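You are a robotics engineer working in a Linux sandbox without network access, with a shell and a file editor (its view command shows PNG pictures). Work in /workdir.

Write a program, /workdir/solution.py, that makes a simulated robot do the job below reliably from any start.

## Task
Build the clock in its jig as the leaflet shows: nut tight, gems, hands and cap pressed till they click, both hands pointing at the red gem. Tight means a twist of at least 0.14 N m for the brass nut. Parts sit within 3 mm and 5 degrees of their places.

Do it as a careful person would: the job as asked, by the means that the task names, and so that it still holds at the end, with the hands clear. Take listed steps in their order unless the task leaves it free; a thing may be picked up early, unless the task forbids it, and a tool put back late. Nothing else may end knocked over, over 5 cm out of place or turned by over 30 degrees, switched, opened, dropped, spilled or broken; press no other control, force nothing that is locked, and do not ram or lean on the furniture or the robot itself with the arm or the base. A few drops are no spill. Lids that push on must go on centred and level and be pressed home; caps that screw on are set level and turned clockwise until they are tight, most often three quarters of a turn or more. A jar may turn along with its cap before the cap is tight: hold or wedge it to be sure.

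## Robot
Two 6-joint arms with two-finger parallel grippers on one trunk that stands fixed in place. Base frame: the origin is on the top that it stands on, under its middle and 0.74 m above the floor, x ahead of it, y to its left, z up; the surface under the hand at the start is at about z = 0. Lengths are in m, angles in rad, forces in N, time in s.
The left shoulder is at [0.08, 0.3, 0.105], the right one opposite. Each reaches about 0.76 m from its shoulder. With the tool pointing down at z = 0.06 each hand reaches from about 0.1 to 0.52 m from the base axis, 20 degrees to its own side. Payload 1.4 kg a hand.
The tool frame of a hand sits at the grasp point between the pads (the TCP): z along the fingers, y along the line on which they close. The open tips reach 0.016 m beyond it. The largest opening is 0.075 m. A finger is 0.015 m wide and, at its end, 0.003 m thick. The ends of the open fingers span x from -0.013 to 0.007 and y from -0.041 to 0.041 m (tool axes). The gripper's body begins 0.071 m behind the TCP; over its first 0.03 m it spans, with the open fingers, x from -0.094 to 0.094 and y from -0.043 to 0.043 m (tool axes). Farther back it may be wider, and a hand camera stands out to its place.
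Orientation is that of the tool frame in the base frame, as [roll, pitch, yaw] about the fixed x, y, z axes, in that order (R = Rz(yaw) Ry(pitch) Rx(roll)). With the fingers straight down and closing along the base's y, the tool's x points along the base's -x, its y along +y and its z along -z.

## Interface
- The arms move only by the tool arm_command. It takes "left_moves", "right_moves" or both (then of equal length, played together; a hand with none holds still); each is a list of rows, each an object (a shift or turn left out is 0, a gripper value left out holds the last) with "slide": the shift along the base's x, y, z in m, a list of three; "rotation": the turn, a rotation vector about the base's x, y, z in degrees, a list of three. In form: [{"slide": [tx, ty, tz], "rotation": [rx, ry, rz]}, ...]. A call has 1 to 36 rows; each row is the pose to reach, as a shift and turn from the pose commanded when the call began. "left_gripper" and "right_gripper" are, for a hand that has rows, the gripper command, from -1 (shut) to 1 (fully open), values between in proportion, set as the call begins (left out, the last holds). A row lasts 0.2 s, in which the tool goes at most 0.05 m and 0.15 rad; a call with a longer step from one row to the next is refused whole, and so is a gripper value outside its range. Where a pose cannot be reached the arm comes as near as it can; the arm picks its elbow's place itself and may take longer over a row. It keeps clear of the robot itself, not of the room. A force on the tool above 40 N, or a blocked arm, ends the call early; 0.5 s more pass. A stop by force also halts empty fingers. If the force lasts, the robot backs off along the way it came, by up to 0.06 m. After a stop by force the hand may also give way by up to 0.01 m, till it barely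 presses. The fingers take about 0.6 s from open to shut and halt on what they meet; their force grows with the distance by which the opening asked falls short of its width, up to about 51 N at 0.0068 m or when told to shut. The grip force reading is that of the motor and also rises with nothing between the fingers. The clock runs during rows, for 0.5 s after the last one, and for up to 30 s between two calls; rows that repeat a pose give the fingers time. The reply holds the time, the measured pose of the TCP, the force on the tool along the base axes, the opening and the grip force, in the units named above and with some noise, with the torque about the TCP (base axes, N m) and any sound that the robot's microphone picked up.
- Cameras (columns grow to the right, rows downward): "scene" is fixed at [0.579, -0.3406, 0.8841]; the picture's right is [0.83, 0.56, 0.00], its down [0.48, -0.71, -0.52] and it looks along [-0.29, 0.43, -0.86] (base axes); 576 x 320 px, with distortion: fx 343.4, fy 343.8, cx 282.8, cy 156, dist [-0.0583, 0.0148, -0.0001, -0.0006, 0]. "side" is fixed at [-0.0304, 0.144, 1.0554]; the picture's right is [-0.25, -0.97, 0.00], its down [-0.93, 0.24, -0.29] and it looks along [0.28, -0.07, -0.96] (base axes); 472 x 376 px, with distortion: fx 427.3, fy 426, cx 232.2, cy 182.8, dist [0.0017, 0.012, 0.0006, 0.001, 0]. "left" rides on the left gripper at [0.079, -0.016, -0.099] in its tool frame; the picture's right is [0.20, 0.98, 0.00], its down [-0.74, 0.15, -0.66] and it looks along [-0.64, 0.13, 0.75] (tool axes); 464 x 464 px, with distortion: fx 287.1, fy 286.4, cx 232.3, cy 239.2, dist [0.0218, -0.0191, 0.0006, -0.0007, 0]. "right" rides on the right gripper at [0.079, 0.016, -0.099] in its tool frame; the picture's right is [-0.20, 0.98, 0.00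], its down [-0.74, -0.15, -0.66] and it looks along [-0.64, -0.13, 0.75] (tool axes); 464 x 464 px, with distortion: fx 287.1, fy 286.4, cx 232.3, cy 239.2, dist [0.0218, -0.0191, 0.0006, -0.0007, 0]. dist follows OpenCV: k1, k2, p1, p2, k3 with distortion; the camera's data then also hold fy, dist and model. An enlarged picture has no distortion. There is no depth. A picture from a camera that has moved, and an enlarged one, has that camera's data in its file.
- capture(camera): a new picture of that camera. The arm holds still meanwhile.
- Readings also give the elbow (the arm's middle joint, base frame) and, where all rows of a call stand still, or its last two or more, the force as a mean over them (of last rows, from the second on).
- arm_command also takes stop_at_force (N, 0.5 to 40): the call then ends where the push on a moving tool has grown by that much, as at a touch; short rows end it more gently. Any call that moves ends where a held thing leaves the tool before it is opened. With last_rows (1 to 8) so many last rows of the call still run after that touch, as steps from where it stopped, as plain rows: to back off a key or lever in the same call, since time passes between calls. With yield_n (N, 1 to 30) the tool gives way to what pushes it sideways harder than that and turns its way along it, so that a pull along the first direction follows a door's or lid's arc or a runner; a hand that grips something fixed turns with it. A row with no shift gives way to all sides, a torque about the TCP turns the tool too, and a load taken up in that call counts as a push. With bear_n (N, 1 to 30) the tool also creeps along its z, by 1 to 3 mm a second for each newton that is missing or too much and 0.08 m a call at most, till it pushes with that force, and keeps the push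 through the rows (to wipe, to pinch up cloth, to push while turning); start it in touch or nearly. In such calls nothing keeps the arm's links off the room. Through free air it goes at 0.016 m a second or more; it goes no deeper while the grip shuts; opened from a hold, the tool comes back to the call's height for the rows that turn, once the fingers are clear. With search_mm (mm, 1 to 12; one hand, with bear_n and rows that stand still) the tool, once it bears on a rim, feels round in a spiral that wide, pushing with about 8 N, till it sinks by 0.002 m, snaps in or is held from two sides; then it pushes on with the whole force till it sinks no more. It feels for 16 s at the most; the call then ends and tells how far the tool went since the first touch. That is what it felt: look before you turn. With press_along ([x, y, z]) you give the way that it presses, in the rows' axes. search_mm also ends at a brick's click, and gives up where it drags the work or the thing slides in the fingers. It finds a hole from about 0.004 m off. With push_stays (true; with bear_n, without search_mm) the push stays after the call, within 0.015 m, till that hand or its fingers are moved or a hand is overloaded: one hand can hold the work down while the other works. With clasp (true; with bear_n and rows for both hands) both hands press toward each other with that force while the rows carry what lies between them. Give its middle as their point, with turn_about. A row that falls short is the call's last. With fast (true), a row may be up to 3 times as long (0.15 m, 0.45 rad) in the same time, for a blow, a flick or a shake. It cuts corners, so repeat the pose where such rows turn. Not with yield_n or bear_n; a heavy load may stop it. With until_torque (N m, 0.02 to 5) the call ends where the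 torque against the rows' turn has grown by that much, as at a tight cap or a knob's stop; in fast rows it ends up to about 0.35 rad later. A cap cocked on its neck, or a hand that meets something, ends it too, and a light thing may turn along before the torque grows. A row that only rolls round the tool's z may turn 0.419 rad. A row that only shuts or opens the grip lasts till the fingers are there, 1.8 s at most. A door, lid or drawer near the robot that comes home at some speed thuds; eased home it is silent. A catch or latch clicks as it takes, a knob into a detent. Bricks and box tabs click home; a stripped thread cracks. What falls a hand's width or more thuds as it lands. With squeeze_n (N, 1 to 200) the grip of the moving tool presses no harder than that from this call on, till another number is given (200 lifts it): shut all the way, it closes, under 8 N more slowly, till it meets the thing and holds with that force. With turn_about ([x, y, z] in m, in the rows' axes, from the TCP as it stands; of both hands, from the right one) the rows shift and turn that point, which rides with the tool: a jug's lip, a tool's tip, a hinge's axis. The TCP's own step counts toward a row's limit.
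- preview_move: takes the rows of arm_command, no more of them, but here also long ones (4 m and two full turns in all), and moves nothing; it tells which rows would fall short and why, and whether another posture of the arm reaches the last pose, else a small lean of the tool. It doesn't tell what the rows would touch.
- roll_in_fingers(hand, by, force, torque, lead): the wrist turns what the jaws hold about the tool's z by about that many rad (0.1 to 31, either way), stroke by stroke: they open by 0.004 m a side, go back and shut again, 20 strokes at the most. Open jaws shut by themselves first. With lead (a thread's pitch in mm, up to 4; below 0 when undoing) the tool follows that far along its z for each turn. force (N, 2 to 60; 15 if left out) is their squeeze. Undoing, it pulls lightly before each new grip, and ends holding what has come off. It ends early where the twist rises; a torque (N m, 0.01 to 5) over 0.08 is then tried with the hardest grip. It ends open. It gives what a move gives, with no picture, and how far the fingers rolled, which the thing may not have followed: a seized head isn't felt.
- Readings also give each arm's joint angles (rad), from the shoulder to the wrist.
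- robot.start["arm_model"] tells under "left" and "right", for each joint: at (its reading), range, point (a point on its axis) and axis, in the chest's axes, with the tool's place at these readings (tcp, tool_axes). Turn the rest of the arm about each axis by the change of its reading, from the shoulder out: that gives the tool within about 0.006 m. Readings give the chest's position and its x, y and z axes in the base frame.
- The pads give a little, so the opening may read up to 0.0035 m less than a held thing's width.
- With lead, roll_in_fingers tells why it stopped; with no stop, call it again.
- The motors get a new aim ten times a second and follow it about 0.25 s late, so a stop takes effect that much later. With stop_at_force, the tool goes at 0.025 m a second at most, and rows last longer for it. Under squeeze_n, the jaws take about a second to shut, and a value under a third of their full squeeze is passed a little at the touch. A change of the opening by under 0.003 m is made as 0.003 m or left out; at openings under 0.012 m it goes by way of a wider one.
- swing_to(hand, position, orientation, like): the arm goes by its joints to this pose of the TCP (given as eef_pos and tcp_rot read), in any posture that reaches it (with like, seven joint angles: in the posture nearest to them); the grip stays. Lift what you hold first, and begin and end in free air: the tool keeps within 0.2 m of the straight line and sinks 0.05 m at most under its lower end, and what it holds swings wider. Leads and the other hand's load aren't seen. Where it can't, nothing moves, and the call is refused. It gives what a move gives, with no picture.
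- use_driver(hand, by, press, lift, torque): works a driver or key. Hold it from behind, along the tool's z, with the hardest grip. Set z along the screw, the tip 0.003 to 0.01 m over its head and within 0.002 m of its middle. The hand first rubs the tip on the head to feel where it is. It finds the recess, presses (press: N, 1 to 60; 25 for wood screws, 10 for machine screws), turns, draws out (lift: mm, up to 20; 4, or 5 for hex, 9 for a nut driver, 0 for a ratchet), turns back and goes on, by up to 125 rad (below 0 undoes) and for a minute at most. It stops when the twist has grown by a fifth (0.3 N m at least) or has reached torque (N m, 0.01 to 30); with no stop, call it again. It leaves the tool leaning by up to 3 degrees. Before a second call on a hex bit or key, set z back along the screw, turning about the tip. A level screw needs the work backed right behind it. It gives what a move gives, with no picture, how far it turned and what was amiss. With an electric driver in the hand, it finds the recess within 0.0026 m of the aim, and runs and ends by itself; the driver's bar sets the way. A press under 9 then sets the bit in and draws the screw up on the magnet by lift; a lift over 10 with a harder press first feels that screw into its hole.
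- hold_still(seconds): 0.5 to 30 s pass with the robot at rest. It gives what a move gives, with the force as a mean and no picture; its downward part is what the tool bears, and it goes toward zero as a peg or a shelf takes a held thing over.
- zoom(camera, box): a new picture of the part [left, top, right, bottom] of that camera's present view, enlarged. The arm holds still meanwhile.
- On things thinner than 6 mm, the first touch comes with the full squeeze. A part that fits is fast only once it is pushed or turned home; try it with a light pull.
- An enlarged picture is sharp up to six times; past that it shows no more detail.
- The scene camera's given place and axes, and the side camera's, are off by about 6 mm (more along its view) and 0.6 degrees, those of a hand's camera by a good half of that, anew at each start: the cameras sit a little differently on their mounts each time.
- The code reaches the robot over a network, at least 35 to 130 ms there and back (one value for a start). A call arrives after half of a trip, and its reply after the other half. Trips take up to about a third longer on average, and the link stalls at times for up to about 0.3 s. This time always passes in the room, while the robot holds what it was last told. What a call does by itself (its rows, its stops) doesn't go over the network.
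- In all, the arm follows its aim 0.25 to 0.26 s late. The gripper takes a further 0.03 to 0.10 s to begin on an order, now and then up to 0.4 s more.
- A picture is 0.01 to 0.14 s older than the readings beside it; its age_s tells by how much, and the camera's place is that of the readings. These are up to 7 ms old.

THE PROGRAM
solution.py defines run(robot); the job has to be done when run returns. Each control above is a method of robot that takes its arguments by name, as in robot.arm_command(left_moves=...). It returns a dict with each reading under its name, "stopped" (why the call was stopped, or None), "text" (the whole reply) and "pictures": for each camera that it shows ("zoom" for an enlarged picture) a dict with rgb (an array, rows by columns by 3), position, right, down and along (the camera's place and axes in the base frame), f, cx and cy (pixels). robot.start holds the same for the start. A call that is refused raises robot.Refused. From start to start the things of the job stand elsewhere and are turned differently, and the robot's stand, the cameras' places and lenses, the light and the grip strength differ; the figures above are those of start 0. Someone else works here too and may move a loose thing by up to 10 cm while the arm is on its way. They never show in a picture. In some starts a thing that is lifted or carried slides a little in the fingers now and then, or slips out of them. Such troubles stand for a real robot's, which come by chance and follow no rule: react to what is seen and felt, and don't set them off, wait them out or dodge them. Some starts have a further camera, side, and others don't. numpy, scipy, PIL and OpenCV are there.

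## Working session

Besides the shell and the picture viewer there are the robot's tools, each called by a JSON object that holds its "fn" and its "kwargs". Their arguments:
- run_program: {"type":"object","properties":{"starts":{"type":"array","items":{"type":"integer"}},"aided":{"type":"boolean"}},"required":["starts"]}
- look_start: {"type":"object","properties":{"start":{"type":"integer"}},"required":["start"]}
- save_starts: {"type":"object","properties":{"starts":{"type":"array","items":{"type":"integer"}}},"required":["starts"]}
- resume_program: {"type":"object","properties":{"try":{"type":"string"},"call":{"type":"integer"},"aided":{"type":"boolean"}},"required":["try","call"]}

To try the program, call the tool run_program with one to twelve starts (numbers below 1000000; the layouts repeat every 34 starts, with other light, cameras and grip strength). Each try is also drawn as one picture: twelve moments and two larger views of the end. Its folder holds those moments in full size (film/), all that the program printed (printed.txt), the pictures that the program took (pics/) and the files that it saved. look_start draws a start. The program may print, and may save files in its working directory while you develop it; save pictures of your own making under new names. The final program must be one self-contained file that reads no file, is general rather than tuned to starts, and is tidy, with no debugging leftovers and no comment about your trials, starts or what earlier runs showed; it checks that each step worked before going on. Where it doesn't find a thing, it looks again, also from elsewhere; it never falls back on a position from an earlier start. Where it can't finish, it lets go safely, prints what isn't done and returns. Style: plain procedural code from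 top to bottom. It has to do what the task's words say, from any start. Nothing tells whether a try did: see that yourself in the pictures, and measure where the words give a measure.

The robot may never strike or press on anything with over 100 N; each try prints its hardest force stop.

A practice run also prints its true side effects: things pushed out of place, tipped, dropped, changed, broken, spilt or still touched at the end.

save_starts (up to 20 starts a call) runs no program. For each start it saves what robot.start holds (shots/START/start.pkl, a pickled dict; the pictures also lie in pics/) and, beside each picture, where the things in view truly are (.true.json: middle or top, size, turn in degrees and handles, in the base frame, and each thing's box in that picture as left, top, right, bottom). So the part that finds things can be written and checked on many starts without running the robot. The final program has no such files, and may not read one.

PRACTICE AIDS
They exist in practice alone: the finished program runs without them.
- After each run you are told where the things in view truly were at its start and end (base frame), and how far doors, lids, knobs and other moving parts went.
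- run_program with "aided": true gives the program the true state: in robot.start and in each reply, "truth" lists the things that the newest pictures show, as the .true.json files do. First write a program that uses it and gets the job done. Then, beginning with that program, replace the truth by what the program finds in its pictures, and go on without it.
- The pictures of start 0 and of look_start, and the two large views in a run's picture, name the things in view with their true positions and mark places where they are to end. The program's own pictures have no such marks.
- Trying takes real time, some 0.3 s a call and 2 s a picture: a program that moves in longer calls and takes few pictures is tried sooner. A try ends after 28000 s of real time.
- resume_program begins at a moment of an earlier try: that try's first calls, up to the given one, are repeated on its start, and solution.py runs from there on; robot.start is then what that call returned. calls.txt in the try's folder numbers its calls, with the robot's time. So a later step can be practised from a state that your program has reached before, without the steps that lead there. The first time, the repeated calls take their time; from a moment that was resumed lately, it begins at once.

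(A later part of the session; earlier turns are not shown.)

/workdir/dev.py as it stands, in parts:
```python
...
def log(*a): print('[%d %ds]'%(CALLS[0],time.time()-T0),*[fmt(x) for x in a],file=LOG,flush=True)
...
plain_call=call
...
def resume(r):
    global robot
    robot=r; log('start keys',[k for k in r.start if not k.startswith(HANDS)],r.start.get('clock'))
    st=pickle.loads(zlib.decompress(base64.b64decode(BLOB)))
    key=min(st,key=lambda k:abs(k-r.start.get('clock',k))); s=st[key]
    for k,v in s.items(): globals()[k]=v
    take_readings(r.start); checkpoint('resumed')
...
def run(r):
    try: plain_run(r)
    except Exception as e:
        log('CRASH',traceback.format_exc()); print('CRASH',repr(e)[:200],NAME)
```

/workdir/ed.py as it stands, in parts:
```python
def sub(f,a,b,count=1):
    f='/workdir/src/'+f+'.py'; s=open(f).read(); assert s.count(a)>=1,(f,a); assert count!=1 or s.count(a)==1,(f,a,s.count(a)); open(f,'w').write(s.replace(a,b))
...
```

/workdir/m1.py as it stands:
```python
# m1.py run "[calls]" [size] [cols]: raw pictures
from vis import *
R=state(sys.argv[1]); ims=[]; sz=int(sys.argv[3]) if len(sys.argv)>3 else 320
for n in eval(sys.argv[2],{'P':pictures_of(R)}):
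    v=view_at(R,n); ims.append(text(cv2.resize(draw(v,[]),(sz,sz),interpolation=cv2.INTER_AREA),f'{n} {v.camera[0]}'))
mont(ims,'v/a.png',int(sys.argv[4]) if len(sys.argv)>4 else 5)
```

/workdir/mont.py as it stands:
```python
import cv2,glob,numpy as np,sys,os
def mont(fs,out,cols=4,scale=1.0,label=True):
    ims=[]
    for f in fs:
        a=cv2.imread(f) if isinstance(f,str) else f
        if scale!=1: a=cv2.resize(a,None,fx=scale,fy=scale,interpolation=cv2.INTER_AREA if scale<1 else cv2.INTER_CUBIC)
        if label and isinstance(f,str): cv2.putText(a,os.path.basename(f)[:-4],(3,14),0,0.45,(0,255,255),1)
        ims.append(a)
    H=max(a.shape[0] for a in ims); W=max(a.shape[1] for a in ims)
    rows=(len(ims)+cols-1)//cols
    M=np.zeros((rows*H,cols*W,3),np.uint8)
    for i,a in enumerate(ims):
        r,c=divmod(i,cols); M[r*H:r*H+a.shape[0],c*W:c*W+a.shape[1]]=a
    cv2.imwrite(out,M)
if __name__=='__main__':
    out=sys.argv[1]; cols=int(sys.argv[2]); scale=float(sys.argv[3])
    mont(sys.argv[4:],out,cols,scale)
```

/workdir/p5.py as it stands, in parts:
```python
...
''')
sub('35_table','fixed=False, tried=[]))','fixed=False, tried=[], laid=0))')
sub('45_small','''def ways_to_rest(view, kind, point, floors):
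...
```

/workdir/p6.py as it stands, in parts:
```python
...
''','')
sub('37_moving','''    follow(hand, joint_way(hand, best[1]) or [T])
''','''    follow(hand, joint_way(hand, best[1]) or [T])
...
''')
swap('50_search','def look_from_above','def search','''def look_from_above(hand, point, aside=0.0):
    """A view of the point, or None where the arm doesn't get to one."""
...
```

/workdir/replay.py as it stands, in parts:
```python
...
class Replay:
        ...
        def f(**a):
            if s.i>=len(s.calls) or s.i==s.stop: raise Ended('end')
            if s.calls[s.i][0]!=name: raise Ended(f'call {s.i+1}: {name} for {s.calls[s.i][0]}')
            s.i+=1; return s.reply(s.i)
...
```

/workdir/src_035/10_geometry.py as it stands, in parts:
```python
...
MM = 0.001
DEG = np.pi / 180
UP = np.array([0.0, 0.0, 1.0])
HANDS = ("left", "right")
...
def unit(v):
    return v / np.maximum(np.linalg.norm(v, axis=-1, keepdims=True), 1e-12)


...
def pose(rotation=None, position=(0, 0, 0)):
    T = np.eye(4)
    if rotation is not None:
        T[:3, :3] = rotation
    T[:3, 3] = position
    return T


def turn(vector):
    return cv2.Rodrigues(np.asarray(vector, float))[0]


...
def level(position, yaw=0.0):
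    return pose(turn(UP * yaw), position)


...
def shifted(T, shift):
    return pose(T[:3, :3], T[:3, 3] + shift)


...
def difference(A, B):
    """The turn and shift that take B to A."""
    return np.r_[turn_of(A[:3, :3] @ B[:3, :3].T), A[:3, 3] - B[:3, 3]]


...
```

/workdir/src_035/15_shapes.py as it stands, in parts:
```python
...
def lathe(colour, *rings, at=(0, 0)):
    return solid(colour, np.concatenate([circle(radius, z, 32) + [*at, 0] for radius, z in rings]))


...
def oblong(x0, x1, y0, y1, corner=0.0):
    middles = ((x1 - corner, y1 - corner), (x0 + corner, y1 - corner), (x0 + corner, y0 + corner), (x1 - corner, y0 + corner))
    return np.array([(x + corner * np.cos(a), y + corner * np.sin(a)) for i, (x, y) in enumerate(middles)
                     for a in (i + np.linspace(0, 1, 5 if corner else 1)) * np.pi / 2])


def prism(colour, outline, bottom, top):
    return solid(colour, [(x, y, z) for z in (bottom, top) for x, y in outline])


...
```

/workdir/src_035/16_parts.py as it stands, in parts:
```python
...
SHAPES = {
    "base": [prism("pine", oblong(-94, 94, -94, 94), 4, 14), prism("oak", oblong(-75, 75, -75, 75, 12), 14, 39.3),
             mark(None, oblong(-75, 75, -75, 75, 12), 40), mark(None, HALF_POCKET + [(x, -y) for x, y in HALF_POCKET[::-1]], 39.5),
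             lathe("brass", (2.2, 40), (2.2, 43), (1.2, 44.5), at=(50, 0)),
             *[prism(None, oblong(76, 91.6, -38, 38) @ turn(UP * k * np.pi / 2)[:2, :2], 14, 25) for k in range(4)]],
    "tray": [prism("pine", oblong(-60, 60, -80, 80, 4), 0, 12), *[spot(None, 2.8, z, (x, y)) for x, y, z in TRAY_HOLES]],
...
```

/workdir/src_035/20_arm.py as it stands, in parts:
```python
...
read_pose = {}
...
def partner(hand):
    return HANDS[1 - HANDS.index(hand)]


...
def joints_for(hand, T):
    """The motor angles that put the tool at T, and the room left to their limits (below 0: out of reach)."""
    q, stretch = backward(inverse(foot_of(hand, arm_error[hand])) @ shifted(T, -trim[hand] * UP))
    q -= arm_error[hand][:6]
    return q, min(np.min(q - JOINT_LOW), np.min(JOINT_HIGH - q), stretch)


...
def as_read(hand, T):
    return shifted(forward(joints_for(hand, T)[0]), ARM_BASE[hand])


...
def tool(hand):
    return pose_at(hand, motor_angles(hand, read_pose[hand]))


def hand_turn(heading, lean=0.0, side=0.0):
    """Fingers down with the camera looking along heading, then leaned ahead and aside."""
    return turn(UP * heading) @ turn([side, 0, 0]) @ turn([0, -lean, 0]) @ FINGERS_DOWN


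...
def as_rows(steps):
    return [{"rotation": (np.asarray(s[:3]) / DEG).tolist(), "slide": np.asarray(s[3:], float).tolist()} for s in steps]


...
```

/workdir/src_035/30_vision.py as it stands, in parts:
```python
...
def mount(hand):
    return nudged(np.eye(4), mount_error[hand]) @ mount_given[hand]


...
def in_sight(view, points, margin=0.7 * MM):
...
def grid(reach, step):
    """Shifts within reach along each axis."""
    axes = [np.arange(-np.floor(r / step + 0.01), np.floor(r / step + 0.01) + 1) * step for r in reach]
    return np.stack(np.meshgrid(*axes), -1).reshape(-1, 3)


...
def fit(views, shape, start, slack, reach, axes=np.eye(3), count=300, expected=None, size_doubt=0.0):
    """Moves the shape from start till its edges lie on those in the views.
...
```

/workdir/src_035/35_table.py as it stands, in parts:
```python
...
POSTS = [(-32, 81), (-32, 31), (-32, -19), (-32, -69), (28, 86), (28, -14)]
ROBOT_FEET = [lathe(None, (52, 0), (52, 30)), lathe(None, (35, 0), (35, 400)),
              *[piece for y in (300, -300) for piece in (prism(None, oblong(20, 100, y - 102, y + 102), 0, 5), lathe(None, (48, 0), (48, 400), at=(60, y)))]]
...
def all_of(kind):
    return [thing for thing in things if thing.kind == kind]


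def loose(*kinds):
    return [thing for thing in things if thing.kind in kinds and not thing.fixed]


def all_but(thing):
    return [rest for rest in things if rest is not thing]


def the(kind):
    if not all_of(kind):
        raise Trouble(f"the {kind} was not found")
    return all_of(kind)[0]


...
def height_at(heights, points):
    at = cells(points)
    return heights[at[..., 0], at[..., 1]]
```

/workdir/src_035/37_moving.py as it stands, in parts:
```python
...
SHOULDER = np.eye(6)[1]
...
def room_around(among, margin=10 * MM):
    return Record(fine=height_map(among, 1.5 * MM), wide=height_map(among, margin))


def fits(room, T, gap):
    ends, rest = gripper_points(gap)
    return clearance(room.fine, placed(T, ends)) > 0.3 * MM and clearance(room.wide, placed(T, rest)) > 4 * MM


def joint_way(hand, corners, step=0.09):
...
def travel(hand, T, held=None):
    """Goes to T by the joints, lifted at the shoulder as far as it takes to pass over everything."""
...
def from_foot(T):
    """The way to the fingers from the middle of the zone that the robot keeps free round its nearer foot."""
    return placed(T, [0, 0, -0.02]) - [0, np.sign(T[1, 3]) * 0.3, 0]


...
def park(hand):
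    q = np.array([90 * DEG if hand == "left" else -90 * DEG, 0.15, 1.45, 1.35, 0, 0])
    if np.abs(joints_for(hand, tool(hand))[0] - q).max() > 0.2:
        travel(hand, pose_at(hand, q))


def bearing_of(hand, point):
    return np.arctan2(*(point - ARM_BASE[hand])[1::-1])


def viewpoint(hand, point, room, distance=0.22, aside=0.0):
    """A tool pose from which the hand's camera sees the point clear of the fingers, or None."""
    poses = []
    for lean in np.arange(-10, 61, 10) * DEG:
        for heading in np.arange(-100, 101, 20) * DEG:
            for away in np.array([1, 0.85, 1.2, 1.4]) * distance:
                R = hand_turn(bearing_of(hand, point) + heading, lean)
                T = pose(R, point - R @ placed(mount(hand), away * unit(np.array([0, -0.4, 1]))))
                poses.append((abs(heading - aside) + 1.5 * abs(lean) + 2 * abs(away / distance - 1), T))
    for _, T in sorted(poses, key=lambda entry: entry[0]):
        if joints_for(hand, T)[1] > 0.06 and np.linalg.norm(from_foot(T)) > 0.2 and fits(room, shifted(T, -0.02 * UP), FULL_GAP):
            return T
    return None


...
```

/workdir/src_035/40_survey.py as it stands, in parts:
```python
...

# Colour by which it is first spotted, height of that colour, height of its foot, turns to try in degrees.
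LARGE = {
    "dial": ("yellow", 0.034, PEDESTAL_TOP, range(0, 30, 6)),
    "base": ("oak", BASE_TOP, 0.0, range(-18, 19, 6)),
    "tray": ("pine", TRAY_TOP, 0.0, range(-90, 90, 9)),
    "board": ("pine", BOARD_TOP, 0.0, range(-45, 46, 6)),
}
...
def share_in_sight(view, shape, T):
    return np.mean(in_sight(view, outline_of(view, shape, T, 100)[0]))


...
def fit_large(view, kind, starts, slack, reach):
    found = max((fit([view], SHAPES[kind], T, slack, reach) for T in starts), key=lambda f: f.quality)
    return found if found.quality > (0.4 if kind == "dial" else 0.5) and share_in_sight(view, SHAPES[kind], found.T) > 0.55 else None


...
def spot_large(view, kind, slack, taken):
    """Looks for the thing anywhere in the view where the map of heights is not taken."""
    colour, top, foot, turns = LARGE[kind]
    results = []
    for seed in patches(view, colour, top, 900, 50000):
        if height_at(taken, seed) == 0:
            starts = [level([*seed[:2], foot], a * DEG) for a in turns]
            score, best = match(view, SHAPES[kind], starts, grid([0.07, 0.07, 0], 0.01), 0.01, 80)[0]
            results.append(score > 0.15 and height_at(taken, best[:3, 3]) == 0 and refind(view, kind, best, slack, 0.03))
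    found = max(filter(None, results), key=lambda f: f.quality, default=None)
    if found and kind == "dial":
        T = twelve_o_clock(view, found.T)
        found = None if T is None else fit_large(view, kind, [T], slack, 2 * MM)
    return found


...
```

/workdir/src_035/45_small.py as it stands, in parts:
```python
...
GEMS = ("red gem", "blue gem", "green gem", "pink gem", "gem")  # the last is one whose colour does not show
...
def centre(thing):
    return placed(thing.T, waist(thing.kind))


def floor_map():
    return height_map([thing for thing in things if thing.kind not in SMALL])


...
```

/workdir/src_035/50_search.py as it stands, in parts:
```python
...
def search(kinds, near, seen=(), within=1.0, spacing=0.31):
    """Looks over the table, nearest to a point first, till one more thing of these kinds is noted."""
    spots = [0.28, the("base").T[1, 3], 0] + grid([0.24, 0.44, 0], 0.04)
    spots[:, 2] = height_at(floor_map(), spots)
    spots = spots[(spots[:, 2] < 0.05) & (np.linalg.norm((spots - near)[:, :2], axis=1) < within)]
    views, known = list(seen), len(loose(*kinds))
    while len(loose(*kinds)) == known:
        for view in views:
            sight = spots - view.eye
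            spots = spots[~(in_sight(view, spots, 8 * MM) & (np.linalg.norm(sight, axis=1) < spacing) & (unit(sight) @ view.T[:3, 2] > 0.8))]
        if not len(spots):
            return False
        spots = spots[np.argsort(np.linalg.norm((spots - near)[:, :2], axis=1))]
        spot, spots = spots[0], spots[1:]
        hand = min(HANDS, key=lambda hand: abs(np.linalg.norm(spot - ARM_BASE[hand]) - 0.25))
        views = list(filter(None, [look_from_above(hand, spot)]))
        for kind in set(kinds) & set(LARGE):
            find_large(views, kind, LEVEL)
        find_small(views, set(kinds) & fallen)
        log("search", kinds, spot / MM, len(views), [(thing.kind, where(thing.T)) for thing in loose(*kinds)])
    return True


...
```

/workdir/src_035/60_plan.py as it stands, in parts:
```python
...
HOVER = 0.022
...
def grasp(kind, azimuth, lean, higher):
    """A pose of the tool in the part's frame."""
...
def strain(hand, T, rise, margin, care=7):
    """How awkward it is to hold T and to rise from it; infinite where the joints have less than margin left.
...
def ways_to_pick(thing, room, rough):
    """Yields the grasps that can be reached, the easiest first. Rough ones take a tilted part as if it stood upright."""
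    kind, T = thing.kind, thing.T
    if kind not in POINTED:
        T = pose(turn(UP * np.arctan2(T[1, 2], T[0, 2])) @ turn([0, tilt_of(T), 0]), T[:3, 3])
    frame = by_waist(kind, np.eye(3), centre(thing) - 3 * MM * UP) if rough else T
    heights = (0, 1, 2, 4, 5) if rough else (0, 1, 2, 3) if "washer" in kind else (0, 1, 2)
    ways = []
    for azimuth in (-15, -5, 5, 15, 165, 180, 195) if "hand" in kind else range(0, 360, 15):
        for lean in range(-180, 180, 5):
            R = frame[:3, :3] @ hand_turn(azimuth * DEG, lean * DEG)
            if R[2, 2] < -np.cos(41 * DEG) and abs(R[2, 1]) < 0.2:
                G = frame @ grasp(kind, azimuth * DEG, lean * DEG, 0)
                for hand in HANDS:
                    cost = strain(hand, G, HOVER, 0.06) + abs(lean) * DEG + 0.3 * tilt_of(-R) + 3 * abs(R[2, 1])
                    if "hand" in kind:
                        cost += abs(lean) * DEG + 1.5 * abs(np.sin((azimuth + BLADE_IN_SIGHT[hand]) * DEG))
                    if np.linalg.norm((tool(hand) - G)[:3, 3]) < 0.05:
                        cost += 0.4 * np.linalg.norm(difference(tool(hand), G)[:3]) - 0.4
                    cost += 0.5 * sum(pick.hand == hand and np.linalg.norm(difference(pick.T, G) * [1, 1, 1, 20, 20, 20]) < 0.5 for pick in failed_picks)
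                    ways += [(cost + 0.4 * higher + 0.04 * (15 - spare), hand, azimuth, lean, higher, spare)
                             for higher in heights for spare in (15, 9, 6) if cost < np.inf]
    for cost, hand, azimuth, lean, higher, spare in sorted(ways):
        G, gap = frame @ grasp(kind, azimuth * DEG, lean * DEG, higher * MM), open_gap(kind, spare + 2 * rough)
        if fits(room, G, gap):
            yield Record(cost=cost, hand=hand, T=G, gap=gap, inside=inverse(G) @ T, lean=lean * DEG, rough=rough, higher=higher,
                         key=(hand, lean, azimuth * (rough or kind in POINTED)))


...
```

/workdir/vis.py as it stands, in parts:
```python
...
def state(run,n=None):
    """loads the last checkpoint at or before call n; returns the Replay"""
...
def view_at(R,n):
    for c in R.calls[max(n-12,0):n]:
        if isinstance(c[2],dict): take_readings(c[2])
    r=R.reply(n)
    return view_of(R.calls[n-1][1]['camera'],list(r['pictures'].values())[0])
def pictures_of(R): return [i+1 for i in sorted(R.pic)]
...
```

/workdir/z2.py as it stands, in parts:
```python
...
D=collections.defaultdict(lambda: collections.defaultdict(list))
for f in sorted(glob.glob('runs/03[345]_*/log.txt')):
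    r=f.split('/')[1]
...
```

```bash
cd /workdir && cat > z9.py <<'E'
# things that are moved while no hand is near
from vis import *
for d in sorted(glob.glob('runs/03[345]_start*')):
    R=Replay(d[5:]); last={}; out=[]; gems=[]; visited=[]
    for i,c in enumerate(R.calls):
        r=c[2]
        if not isinstance(r,dict): continue
        if 'left_eef_pos' in r:
            for h in HANDS:
                if r[h+'_eef_pos'][2]<0.06 or r[h+'_finger_gap']<0.026: visited.append((i,np.array(r[h+'_eef_pos'][:2])))
        for t in r.get('truth') or []:
            p=np.array(t['centre']); n=t['name']
            if 'gem' in n:
                if p[2]<0.03 and not any(m==n and np.linalg.norm(p-q)<.006 for m,q in gems):
                    if sum(m==n for m,_ in gems)>={'red':1,'blu':3}.get(n[:3],4) and not any(j>i-4 and np.linalg.norm(v-p[:2])<.05 for j,v in visited): out.append('%d %s new at %s'%(i+1,n,(p*1000).round()))
                    gems.append((n,p))
                continue
            if n in last and np.linalg.norm(p-last[n][1])>.008 and not any(j>=last[n][0]-1 and np.linalg.norm(v-last[n][1][:2])<(.15 if 'dial' in n else .07) for j,v in visited):
                out.append('%d %s %s->%s'%(i+1,n,(last[n][1]*1000).round(),(p*1000).round()))
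            last[n]=(i,p)
    if out: print(d[5:],*out[:4],sep=' | ')
E
python3 z9.py; grep -c "inspect failed" runs/03[345]*/log.txt | grep -v ":0"
```

```text
033_start25 | 655 green gem new at [ 270. -171.    9.] | 1000 green gem new at [271.  36.  20.]
033_start30 | 543 pink gem new at [143. -66.   7.] | 545 pink gem new at [144. -64.  -9.] | 655 pink gem new at [149. -60.  -9.] | 699 pink gem new at [155. -60.  -9.]
033_start31 | 75 clock movement [195. 360.  27.]->[180. 375.  27.]
035_start49 | 571 green gem new at [297. 127.  17.]
runs/033_start10/log.txt:34
runs/033_start15/log.txt:5
runs/033_start16/log.txt:1
runs/033_start17/log.txt:22
runs/033_start25/log.txt:29
runs/033_start3/log.txt:5
runs/033_start30/log.txt:2
runs/033_start31/log.txt:3
runs/034_start13/log.txt:18
runs/034_start18/log.txt:1
runs/034_start22/log.txt:2
runs/034_start24/log.txt:2
runs/034_start26/log.txt:2
runs/035_start37/log.txt:2
runs/035_start38/log.txt:2
runs/035_start43/log.txt:2
runs/035_start47/log.txt:14
runs/035_start49/log.txt:5
runs/035_start50/log.txt:2
runs/035_start52/log.txt:1
```

```bash
cd /workdir && cat cov.py x6.py res.py; cat mk.sh
```

```text
# offline planner coverage: cov.py [layouts]  (true places, ideal arm)
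from vis import *
import itertools
NAMES={'clock movement':'movement','brass nut':'nut','centre cap':'cap'}
import vis; vis.is_allowed=lambda hand,T: np.linalg.norm(from_foot(T))>.16
def chain(thing):
    out=[]
    for i in range(6):
        p=plan(thing,step_for(thing.kind if thing.kind!='gem' else 'red gem'))
        if p is None: return out+['NONE'],9
        if p.direct: return out+['%s%.1f'%(p.hand[0],p.total)],p.total
        w=way_to_lay(p.hand,thing.kind,p.inside,free_spots(thing),room_around(all_but(thing)),.02); T=w.T@p.inside; thing.laid+=1
        if thing.kind=='gem': thing.kind='red gem'
        rest=min(SMALL[thing.kind],key=lambda a:abs(a*DEG-tilt_of(T)))
        out.append('%s%s%.1f>%d%s'%(p.hand[0],'R'*p.rough,p.cost,round(tilt_of(T)/DEG),'T' if placed(T,waist(thing.kind))[2]<.0125 and thing.kind in TUMBLING else ''))
        if rest==0: T=by_waist(thing.kind,turn_onto(T[:3,2],UP)@T[:3,:3],placed(T,waist(thing.kind)))
        thing.T=T
    return out+['LOOP'],9
runs={int(d.split('start')[1])%34:d[5:] for d in sorted(glob.glob('runs/03[1-9]_*')) if glob.glob(d+'/state_*.pkl')}
for s in map(int,sys.argv[1:]) if sys.argv[1:] else sorted(runs):
    t0=time.time(); first=min(int(f.split('_')[-1][:-4]) for f in glob.glob(f'runs/{runs[s]}/state_*.pkl')); R=state(runs[s],first)
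    for h in HANDS: read_pose[h]=shifted(forward(np.array([(90 if h=='left' else -90)*DEG,.15,1.45,1.35,0,0])),ARM_BASE[h]); trim[h]=0
    for t in things: t.laid=0
    for t in truth_list(s):
        k=NAMES.get(t['name'],t['name'])
        if k in SMALL and (not all_of(k) or k in GEMS and min(np.linalg.norm(centre(x)[:2]-t['centre'][:2]) for x in things if x.kind in GEMS)>.03):
            Rm=turn(UP*t['yaw']*DEG)@turn([0,t.get('tilt',0)*DEG,0]); p=np.array(t['centre']); fl=max(t['foot_top_z'][0],0)
            note(k,by_waist(k,Rm,np.r_[p[:2],waist_height(k,Rm,fl,p)]))
    res=[]
    for item in JOB:
        if item=='dial': the('dial').T=the('base').T@level(BASE_TOP*UP); continue
        c=loose(item) or (item in GEMS and loose('gem'))
        if not c: res.append(item[:5]+':missing'); continue
        t=c[0]; w=where(t.T); steps,total=chain(t)
        if len(steps)>1 or total>1.5: res.append('%s@%s:%s'%(item[:5],','.join(str(int(v)) for v in map(float,[x.strip('()yt') for x in w.split()[:2]+w.split()[-1:]])),' '.join(steps)))
        t.T=step_for(item).host.T@step_for(item).seats[0]; t.kind=item; t.fixed=True
    print(s,'%ds'%(time.time()-t0),' | '.join(res),flush=True)
from vis import *
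import vis,multiprocessing as mp,collections
cv2.setNumThreads(1)
def one(run):
    R=Replay(run); n0=min(int(f.split('_')[-1][:-4]) for f in glob.glob(R.dir+'/state_*.pkl')); R=state(run,n0)
    old=[t for t in things if t.kind in SMALL]; things[:]=[t for t in things if t.kind not in SMALL]
    views=[view_at(R,n) for n in pictures_of(R) if n<=n0]; t0=time.time()
    find_small(views); new=[t for t in things if t.kind in SMALL]
    c=collections.Counter(t.kind for t in new); want=dict(zip(GEMS,(1,3,4,4,0)),**{k:1 for k in SMALL if k not in GEMS})
    s=run+' %.0fs '%(time.time()-t0)+str({k:c[k]-n for k,n in want.items() if c[k]!=n})
    for t in old:
        m=[u for u in new if np.linalg.norm(centre(u)-centre(t))<0.012]
        if not m: s+='\n   lost %s %s'%(t.kind,where(t.T))
        elif m[0].kind!=t.kind or abs(tilt_of(m[0].T)-tilt_of(t.T))>40*DEG: s+='\n   %s t%.0f -> %s %s'%(t.kind,tilt_of(t.T)/DEG,m[0].kind,where(m[0].T))
    for u in new:
        if not any(np.linalg.norm(centre(u)-centre(t))<0.012 for t in old): s+='\n   new %s %s'%(u.kind,where(u.T))
    return s
runs=['031_start%d'%s for s in (0,1,2,6,19,20,27)]+['032_start%d'%s for s in (7,8,12,29,32)]+['033_start%d'%s for s in (3,4,9,10,14,15,16,17,25,28,30,31)]
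with mp.Pool(2,maxtasksperchild=1) as P:
    for s in P.imap(one,runs): print(s,flush=True)
# res.py run:call [run:call ...] -> blob.py with the checkpoints, keyed by clock
from vis import *
import zlib,base64
out={}
for a in sys.argv[1:]:
    run,n=a.split(':'); n=int(n); R=state(run,n)
    for c in R.calls[:n]:
        if isinstance(c[2],dict): take_readings(c[2])
    clock=[c[2]['clock'] for c in R.calls[:n] if isinstance(c[2],dict) and 'clock' in c[2]][-1]
    out[clock]=pickle.loads(pickle.dumps({k:globals()[k] for k in ('things','arm_error','mount_error','mount_given','table_colour','opening','lenses','reading','read_pose','trim','holding','fallen','NAME')}))
    print(a,'-> call',len(open(R.dir+'/calls.txt').readlines())-len(R.calls)+n,clock,[(t.kind,t.fixed) for t in things if t.fixed])
open('blob.py','w').write('BLOB=%r\n'%base64.b64encode(zlib.compress(pickle.dumps(out))))
#!/bin/bash
# mk.sh [experiment]: concatenates the sources into solution.py
cd /workdir
if [ -n "$1" ]; then cat src/*.py dev.py "$@" > solution.py; else cat src/*.py > solution.py; fi
python3 -m py_compile solution.py
```

```bash
cd /workdir && cat > z10.py <<'E'
# quality of the large things' fits in the survey views
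from vis import *
import vis,multiprocessing as mp
cv2.setNumThreads(1)
def one(run):
    R=Replay(run); n0=min(int(f.split('_')[-1][:-4]) for f in glob.glob(R.dir+'/state_*.pkl')); R=state(run,n0)
    views=[view_at(R,n) for n in pictures_of(R) if n<=min(n0,43)]; s=run[2:].replace('_start',':')
    for kind in LARGE:
        if not all_of(kind): continue
        T=the(kind).T; qs=[]
        for i,v in enumerate(views):
            if (T[:3,3]-v.eye)@v.T[:3,2]>0.05 and share_in_sight(v,SHAPES[kind],T)>.55:
                qs.append((round(fit([v],SHAPES[kind],T,[2*DEG]*3+[.01]*3,4*MM).quality*100),i<7))
        s+='  %s %s/%s'%(kind[:2],sorted([q for q,f in qs if f])[::-1],sorted([q for q,f in qs if not f])[::-1][:6])
    return s.replace(' ','').replace(']/[','/').replace(']',']  ')
with mp.Pool(2,maxtasksperchild=1) as P:
    for s in P.imap(one,[d[5:] for d in sorted(glob.glob('runs/03[345]_*'))]): print(s,flush=True)
E
python3 z10.py
```

```text
3:10di[48,48/46,45,44,23]  ba[56,55/59,54,51,25]  tr[74,68,65/76,68,58]  bo[87/87,86,82,77,44]  
3:14di[51/48,48]  ba[62,53/58,55,54]  tr[78,72,71/79,77,76,75]  bo[82/93,85,83,83,81]  
3:15di[58/59,58,54,34]  ba[60,58/60,57,56,49]  tr[77,75,73,69/79,75,70]  bo[90,88/87,86,86,81,71]  
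3:16di[49,48/51,48,45]  ba[59/56,54,54]  tr[78,70,64/80,79,76,74]  bo[86/95,93,88,87,85,84]  
3:17di[55,54/56,50,38]  ba[63,59/60,56,56,48]  tr[74,71,64/74,74,72]  bo[87/90,88,83,82,57]  
3:25di[69,60/65,60,48]  ba[58,57/59,59,51]  tr[80,70,65,65/85,83,81,66]  bo[87/93,88,88,87,80,77]  
3:28di[61/56,55,47]  ba[65,60/59,57,53]  tr[74,73,66/76,75,73]  bo[86/96,94,88,83,81]  
3:3di[58,55/60,56,36]  ba[72,59,57/56,56,49]  tr[81,74,73,68/86,82,79,72]  bo[88/95,93,90,89,88,84]  
3:30di[54/52,48,46]  ba[55,55/59,59,51]  tr[76,71,70,63/81,72,68]  bo[88/91,87,87,86,83]  
3:31di[48/53,49]  ba[60/56,55,54]  tr[79,73,69/77,75,73]  bo[88/96,89,88,80,61]  
3:4di[62,55/55,52,51,50]  ba[56,55/60,56,50]  tr[77,76,68,61/79,73,72,68]  bo[87/90,89,89,88,77,77]  
3:9di[62,56/60,58,58]  ba[58,58/56,55,53]  tr[77,77,74,72/79,78,76,72]  bo[85/94,88,76]  
4:11di[74,67/67,66,64,53]  ba[69,64,56/55,54,52]  tr[77,76,60/79,78,71,66]  bo[79/90,89,87,87,86,84]  
4:13di[73,68/68,63,63]  ba[65,56/61,55,52]  tr[81,74,73/82,79,78,74]  bo[80/90,89,88,88,86]  
4:14di[50/49,48]  ba[61,54/59,54,53]  tr[78,74,70/80,78,77,70]  bo[82/92,85,85,80,77]  
4:18di[58,56/57,56,42]  ba[64,59,56/55,54,50]  tr[69,67,63/80,73,71,65]  bo[85/90,89,88,83]  
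4:21di[66,59/61,57,40]  ba[58,57/59,59,50]  tr[73,71,70,67/79,73,70]  bo[82/93,90,85,83,82,82]  
4:22di[58,48/54,48,45]  ba[58/58,57,56]  tr[76,73,72,66/79,79,74,73]  bo[87/94,89,88,88,87,85]  
4:23di[/55,53,44]  ba[57,53/59,57,53]  tr[71,66,64/80,77,70]  bo[/88,85,83,75,72]  
4:24di[57/55,51,44]  ba[59,53/55,53,45]  tr[74,66,63/70,69,62]  bo[81/85,83,82,81,78]  
4:25di[68,61/63,60,48]  ba[58,57/61,58,53]  tr[77,73,65,62/84,81,68,65]  bo[86/93,91,89,88,79]  
4:26di[68,67/67,63,35]  ba[61,57/59,56,50]  tr[83,74,66,58/84,74,71,69]  bo[/89,88,88,84,83,73]  
4:33di[57,56/60,54,28]  ba[55,53/61,59,45]  tr[76,69,68,58/72,57,54]  bo[86/97,92,90,86,85,83]  
4:5di[/58,55,52,32]  ba[59,59/58,54,53]  tr[77,76,73/81,80,78]  bo[84/90,86,80,78,73]  
5:102di[71,67/65,65]  ba[63,54/59,55,52]  tr[75,73,65/76,75,67]  bo[87/91,91,90,89,88]  
5:37di[51,50/55,49,34]  ba[57,52/58,56,45]  tr[78,77,74,68/87,78,74,69]  bo[89/94,91,90,78]  
5:38di[55,53/63,60,44]  ba[61,54/57,57,48]  tr[74,69,64,60/79,77,72,37]  bo[90/88,87,87,79,77,69]  
5:41di[45,39/41,39,31]  ba[61,52,49/54,52,51,44]  tr[77,74,70,68/75,70,70]  bo[89,88/95,88,87,85,84,82]  
5:43di[54,42/59,46,45,43]  ba[52/55,53,49]  tr[74,73,72,67/82,79,74,70]  bo[79/92,91,86,75,74]  
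5:44di[57,57/54,54,51,36]  ba[58,57/57,55,52,48]  tr[76,76,74/79,78,77,74]  bo[89/95,90,86,86,78,54]  
5:45di[68,59/60,57,57,51]  ba[66,63,54/57,57,55,54]  tr[77,64,62/79,76,71,67]  bo[78/91,90,88,83,76,70]  
5:47di[48,42/58,41,39]  ba[56,48/56,50,47]  tr[75,71,60/77,74,71]  bo[81/89,84,83,82,77]  
5:49di[53/54,51,50,29]  ba[60,59/54,52,52,41]  tr[75,72,63/80,72,70]  bo[89/97,86,84,81,76,51]  
5:50di[60,57/59,54,50]  ba[64,60/58,57,54]  tr[78,75,75,68/77,74,73]  bo[88/88,87,86,78,72]  
5:52di[68,63/62,60]  ba[65,55/60,54,50]  tr[70,70,61/78,74,71,69]  bo[85/94,90,89,89,83,60]  
5:67ba[55,52/56,54,47]  tr[76,75,69,66/84,75,75,69]  bo[85/96,88,88,87,86]  
```

```bash
cd /workdir && for s in 47 49 37 38 50; do echo == $s; grep -B1 "inspect failed" runs/035_start$s/log.txt | grep -v "^--" | grep -v preview | cut -c1-110 | awk '/plan|laid/{p=$0} /failed/{if(p)print p; p=""}'; done; python3 m1.py 035_start47 "$(grep 'inspect failed' runs/035_start47/log.txt | sed -E 's/^\[([0-9]+).*/\1/' | tr '\n' ',' | sed 's/^/[/; s/$/]/')" 250 7
```

```text
== 47
[702 2350s] plan green gem (341.0 16.4 4.1 y29.8 t30.8) left (342.8 17.1 22.8 y90.0 t180.0) lean 0.0 direct Fa
[710 2369s] plan green gem (338.2 16.7 7.2 y30.9 t31.0) left (340.0 18.8 22.8 y90.0 t170.0) lean 10.0 direct F
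[726 2420s] plan gem (458.6 89.4 4.1 y-19.3 t31.1) left (457.4 87.5 19.6 y171.6 t163.4) lean 45.0 direct False
[892 2838s] plan gem (458.6 90.2 4.1 y-18.3 t31.1) left (457.5 88.2 19.6 y172.7 t163.4) lean 45.0 direct False
[917 2911s] plan green gem (338.5 16.5 7.2 y11.7 t31.0) left (340.5 18.0 22.8 y90.0 t170.0) lean 10.0 direct F
[927 2941s] plan green gem (338.0 19.8 7.2 y10.8 t30.9) left (340.0 19.9 23.0 y90.0 t180.0) lean 0.0 direct Fa
[1055 3291s] plan green gem (333.1 20.7 10.2 y14.2 t31.0) left (335.1 21.0 24.9 y90.0 t180.0) lean 0.0 direct 
== 49
== 37
[323 1321s] plan red gem (376.2 46.1 4.0 y-3.5 t0.3) left (375.9 46.4 22.8 y149.7 t174.8) lean 5.0 direct True
== 38
[41 283s] plan movement (251.4 478.0 0.0 y-46.6 t0.0) left (251.6 477.9 35.0 y163.4 t180.0) lean 0.0 direct Tr
== 50
[845 2869s] plan gem (233.0 56.7 12.1 y144.5 t134.0) right (241.6 50.6 19.2 y-35.5 t141.0) lean -95.0 direct F
```

View /workdir/v/a.png

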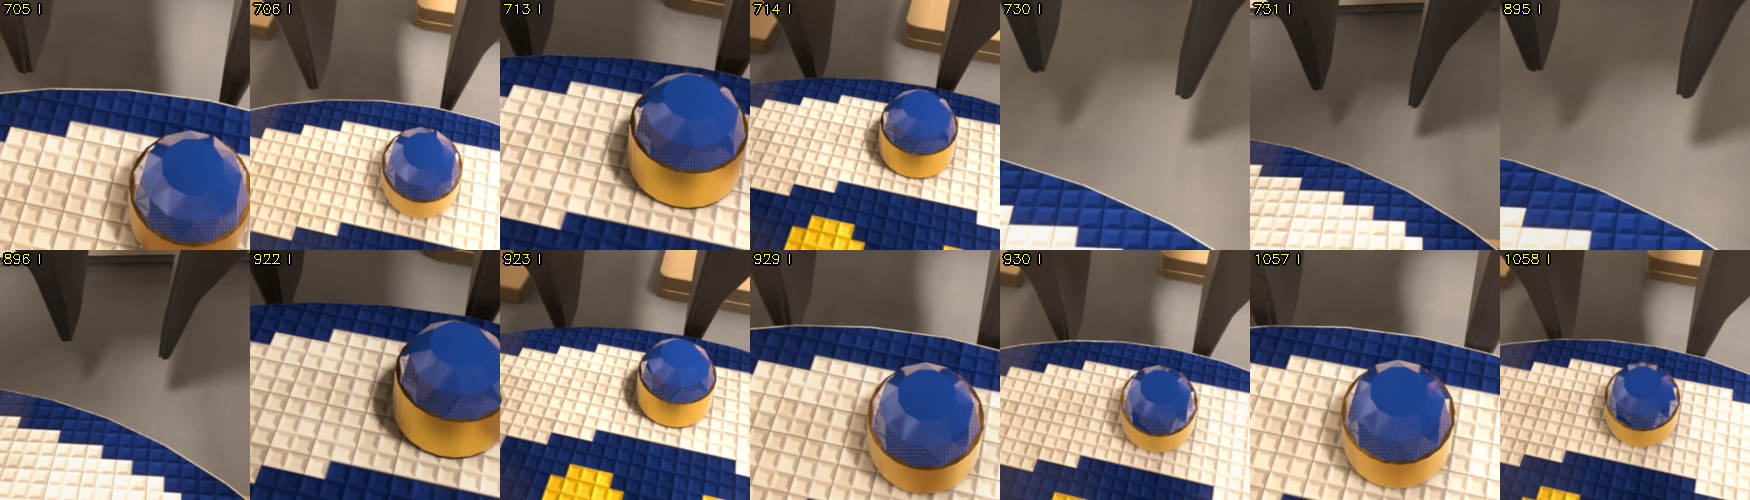

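```bash
cd /workdir && cat ed.py && cat > e1.py <<'E'
from ed import *
# thresholds of the large things
sub('40_survey','''# Colour by which it is first spotted, height of that colour, height of its foot, turns to try in degrees.''','''# Colour by which it is first spotted, height of that colour, height of its foot, turns to try in degrees, least quality of a fit.''')
sub('40_survey','range(0, 30, 6)),','range(0, 30, 6), 0.3),')
sub('40_survey','range(-18, 19, 6)),','range(-18, 19, 6), 0.4),')
sub('40_survey','range(-90, 90, 9)),','range(-90, 90, 9), 0.5),')
sub('40_survey','range(-45, 46, 6)),','range(-45, 46, 6), 0.5),')
sub('40_survey','found.quality > (0.4 if kind == "dial" else 0.5) and','found.quality > LARGE[kind][4] and')
sub('40_survey','colour, top, foot, turns = LARGE[kind]','colour, top, foot, turns, _ = LARGE[kind]')
# the pole leans back
sub('35_table','''ROBOT_FEET = [lathe(None, (52, 0), (52, 30)), lathe(None, (35, 0), (35, 400)),''','''ROBOT_FEET = [lathe(None, (52, 0), (52, 30)), lathe(None, (35, 0), (35, 400)), prism(None, oblong(-190, -15, -90, 90), 0, 400),''')
open('src/35_table.py','a').write('''

def hidden(heights, eye, points):
    """Which of the points have something in front of them."""
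    lines = points + np.arange(0.008, 0.13, 0.004)[:, None, None] * unit(eye - points)
    return np.any(lines[..., 2] < height_at(heights, lines), axis=0)
''')
sub('37_moving','''                poses.append((abs(heading - aside) + 1.5 * abs(lean) + 2 * abs(away / distance - 1), T))''',
'''                screened = hidden(room.fine, (T @ mount(hand))[:3, 3], point[None] + 0.015 * UP)[0]
                poses.append((abs(heading - aside) + 1.5 * abs(lean) + 2 * abs(away / distance - 1) + 2 * screened, T))''')
sub('50_search','''    spots = [0.28, the("base").T[1, 3], 0] + grid([0.24, 0.44, 0], 0.04)
    spots[:, 2] = height_at(floor_map(), spots)
''','''    spots, floors = [0.28, the("base").T[1, 3], 0] + grid([0.24, 0.44, 0], 0.04), floor_map()
    spots[:, 2] = height_at(floors, spots)
''')
sub('50_search','''            spots = spots[~(in_sight(view, spots, 8 * MM) & (np.linalg.norm(sight, axis=1) < spacing) & (unit(sight) @ view.T[:3, 2] > 0.8))]''',
'''            well_seen = in_sight(view, spots, 8 * MM) & (np.linalg.norm(sight, axis=1) < spacing) & (unit(sight) @ view.T[:3, 2] > 0.8)
            spots = spots[~well_seen | hidden(floors, view.eye, spots + 4 * MM * UP)]''')
sub('60_plan','''                    if "hand" in kind:
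                        cost +=''','''                    cost += 2 * hidden(room.fine, (G @ mount(hand))[:3, 3] + HOVER * UP, centre(thing)[None])[0]
                    if "hand" in kind:
                        cost +=''')
sub('60_plan','''                    cost += 0.5 * sum(pick.hand == hand and np.linalg.norm(difference(pick.T, G) * [1, 1, 1, 20, 20, 20]) < 0.5 for pick in failed_picks)
''','''                    cost += sum(0.2 + 0.4 * (np.linalg.norm(difference(pick.T, G)[:3]) < 0.5) for pick in failed if pick.hand == hand)
''')
sub('60_plan','''    ways = []
    for azimuth in (-15''','''    failed = [pick for pick in failed_picks if np.linalg.norm(pick.T[:3, 3] - centre(thing)) < 0.03]
    ways = []
    for azimuth in (-15''')
E
python3 e1.py; cat > exp.py <<'E'
def run(r):
    resume(r); gem=min(loose(*GEMS),key=lambda t:np.linalg.norm(t.T[:2,3]-[.15,.29])); res=[]
    for hand,x in (('right',146.8),('left',151.8)):
        park(partner(hand)); gem.T=level([x*MM,.291,.004]); room=room_around(all_but(gem),3*MM); c=[]
        travel(hand,pose(hand_turn(bearing_of(hand,np.array([.3,.1,0]))),[.3,.1,.13]))
        for az in range(0,360,15):
            for lean in range(-50,46,10):
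                for side in (-24,-12,0,12,24):
                    G=gem.T@grasp('gem',az*DEG,lean*DEG,0); ctr=centre(gem); Rs=turn(turn(UP*az*DEG)[:,0]*side*DEG)
                    G=pose(Rs@G[:3,:3],ctr+Rs@(G[:3,3]-ctr))
                    if strain(hand,G,HOVER,.06)<np.inf and fits(room,G,.027): c.append((az,lean,side,G))
        log(hand,len(c))
        for az,lean,side,G in c[::1+len(c)//260]:
            ok=[]
            for m in (12,6,0):
                T=shifted(G,-m*MM*unit(from_foot(G)*[1,1,0])); H=shifted(T,HOVER*UP)
                first,last=joints_for(hand,tool(hand))[0],joints_for(hand,H)[0]
                way=joint_way(hand,[first,first-.3*SHOULDER,last-.3*SHOULDER,last],.3)+[T]
                rows=as_rows([difference(as_read(hand,s),read_pose[hand]) for s in way])
                tx=plain_call('preview_move',**{hand+'_moves':rows})['text']
                if 'body' not in tx: break
            else: m=-1
            res.append((hand,az,lean,side,m,np.linalg.norm(from_foot(G)),joints_for(hand,G)[1],tx[-200:]))
    pickle.dump(res,open('res.pkl','wb'))
E
python3 res.py 035_start49:1151 && ./mk.sh blob.py exp.py
```

```text
def sub(f,a,b,count=1):
    f='/workdir/src/'+f+'.py'; s=open(f).read(); assert s.count(a)>=1,(f,a); assert count!=1 or s.count(a)==1,(f,a,s.count(a)); open(f,'w').write(s.replace(a,b))
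def swap(f,start,end,b):
    """replaces from `start` up to (not including) `end`"""
    f='/workdir/src/'+f+'.py'; s=open(f).read(); i=s.index(start); j=s.index(end,i+1) if end else len(s); open(f,'w').write(s[:i]+b+s[j:])
035_start49:1151 -> call 1151 1776.0 [('base', True), ('dial', True), ('rubber washer', True), ('green gem', True), ('steel washer', True), ('pink gem', True), ('red gem', True), ('blue gem', True), ('pink gem', True), ('blue gem', True), ('movement', True), ('green gem', True), ('green gem', True), ('pink gem', True), ('nut', True), ('blue gem', True), ('green gem', True)]
```

{"fn": "resume_program", "kwargs": {"try": "035_start49", "call": 1151, "aided": true}}

```text
start 49: the program crashed; ended at 1786 s after 3 calls; force stops 1, the hardest at 43 N; side effects: none; picture: runs/036_start49/film.png
truly, at the start (base frame, m): clock movement middle [0.234, 0.5, 0.027], turned -128.0 degrees; rubber washer middle [0.424, 0.136, 0.02], turned -86.0 degrees; clock dial middle [0.417, 0.601, 0.032], turned -101.0 degrees; steel washer middle [0.427, 0.086, 0.019], turned -86.0 degrees; brass nut middle [0.43, 0.036, 0.022], turned -86.0 degrees; hour hand middle [0.485, 0.127, 0.022], turned -176.0 degrees; minute hand middle [0.492, 0.018, 0.022], turned -176.0 degrees; centre cap middle [0.379, 0.027, 0.006], turned -99.0 degrees; green gem middle [0.292, 0.115, 0.017], turned -90.0 degrees; pink gem middle [0.332, 0.075, 0.017], turned -90.0 degrees; blue gem middle [0.163, 0.241, 0.008], turned 172.0 degrees; green gem middle [0.283, -0.068, 0.008], turned 108.0 degrees; pink gem middle [0.203, -0.064, 0.008], turned -86.0 degrees; blue gem middle [0.332, 0.115, 0.017], turned -90.0 degrees; green gem middle [0.164, 0.028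, 0.009], turned 80.0 degrees; blue gem middle [0.283, -0.034, 0.009], turned 46.0 degrees
truly, at the end (base frame, m): clock movement middle [0.33, 0.331, 0.047], turned -90.0 degrees; rubber washer middle [0.336, 0.331, 0.038], turned -65.0 degrees; clock dial middle [0.336, 0.331, 0.042], turned -91.0 degrees; steel washer middle [0.336, 0.331, 0.045], turned -26.0 degrees; brass nut middle [0.336, 0.331, 0.05], turned -108.0 degrees; hour hand middle [0.486, 0.128, 0.022], turned -177.0 degrees; minute hand middle [0.493, 0.018, 0.022], turned -176.0 degrees; centre cap middle [0.379, 0.027, 0.006], turned -99.0 degrees; green gem middle [0.271, 0.371, 0.049], turned -31.0 degrees; pink gem middle [0.3, 0.398, 0.049], turned -21.0 degrees; blue gem middle [0.335, 0.255, 0.049], turned -146.0 degrees; green gem middle [0.376, 0.396, 0.049], turned -158.0 degrees; pink gem middle [0.373, 0.265, 0.049], turned 150.0 degrees; blue gem middle [0.26, 0.333, 0.049], turned -57.0 degrees; green gem middle [0.297, 0.266, 0.049], turned 141.0 degrees; blue gem middle [0.338, 0.407, 0.049], turned 43.0 degrees
Traceback (most recent call last):
  File "solution.py", line 2344, in run
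    travel(hand,pose(hand_turn(bearing_of(hand,np.array([.3,.1,0]))),[.3,.1,.13]))
    ~~~~~~^^^^^^^^^^^^^^^^^^^^^^^^^^^^^^^^^^^^^^^^^^^^^^^^^^^^^^^^^^^^^^^^^^^^^^^^
  File "solution.py", line 755, in travel
    raise Trouble(f"the {hand} hand does not get to its aim")
<run_path>.Trouble: the right hand does not get to its aim
```

```bash
cd /workdir && grep -c "def hidden" src/35_table.py && sed -i 's/travel(hand,pose(hand_turn(bearing_of(hand,np.array(\[.3,.1,0\]))),\[.3,.1,.13\]))/p=np.array([.25,.1 if hand=="left" else -.05,.13]); travel(hand,pose(hand_turn(bearing_of(hand,p)),p))/' exp.py && grep -n travel exp.py && ./mk.sh blob.py exp.py
```

```text
1
5:        p=np.array([.25,.1 if hand=="left" else -.05,.13]); travel(hand,pose(hand_turn(bearing_of(hand,p)),p))
```

{"fn": "resume_program", "kwargs": {"try": "035_start49", "call": 1151, "aided": true}}

```text
start 49: the program ran to its end; ended at 1823 s after 228 calls; force stops 0; side effects: none; picture: runs/037_start49/film.png
truly, at the start (base frame, m): clock movement middle [0.234, 0.5, 0.027], turned -128.0 degrees; rubber washer middle [0.424, 0.136, 0.02], turned -86.0 degrees; clock dial middle [0.417, 0.601, 0.032], turned -101.0 degrees; steel washer middle [0.427, 0.086, 0.019], turned -86.0 degrees; brass nut middle [0.43, 0.036, 0.022], turned -86.0 degrees; hour hand middle [0.485, 0.127, 0.022], turned -176.0 degrees; minute hand middle [0.492, 0.018, 0.022], turned -176.0 degrees; centre cap middle [0.379, 0.027, 0.006], turned -99.0 degrees; green gem middle [0.292, 0.115, 0.017], turned -90.0 degrees; pink gem middle [0.332, 0.075, 0.017], turned -90.0 degrees; blue gem middle [0.163, 0.241, 0.008], turned 172.0 degrees; green gem middle [0.283, -0.068, 0.008], turned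 108.0 degrees; pink gem middle [0.203, -0.064, 0.008], turned -86.0 degrees; blue gem middle [0.332, 0.115, 0.017], turned -90.0 degrees; green gem middle [0.164, 0.028, 0.009], turned 80.0 degrees; blue gem middle [0.283, -0.034, 0.009], turned 46.0 degrees
truly, at the end (base frame, m): clock movement middle [0.33, 0.331, 0.047], turned -90.0 degrees; clock dial middle [0.336, 0.331, 0.042], turned -91.0 degrees; steel washer middle [0.336, 0.331, 0.045], turned -26.0 degrees; brass nut middle [0.336, 0.331, 0.05], turned -108.0 degrees; hour hand middle [0.486, 0.128, 0.022], turned -177.0 degrees; minute hand middle [0.493, 0.018, 0.022], turned -176.0 degrees; centre cap middle [0.379, 0.027, 0.006], turned -99.0 degrees; green gem middle [0.271, 0.371, 0.049], turned -31.0 degrees; pink gem middle [0.3, 0.398, 0.049], turned -21.0 degrees; blue gem middle [0.335, 0.255, 0.049], turned -146.0 degrees; green gem middle [0.376, 0.396, 0.049], turned -158.0 degrees; pink gem middle [0.373, 0.265, 0.049], turned 150.0 degrees; blue gem middle [0.26, 0.333, 0.049], turned -57.0 degrees; green gem middle [0.297, 0.266, 0.049], turned 141.0 degrees; blue gem middle [0.338, 0.407, 0.049], turned 43.0 degrees; green gem middle [0.401, 0.292, 0.049], turned -106.0 degrees
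```

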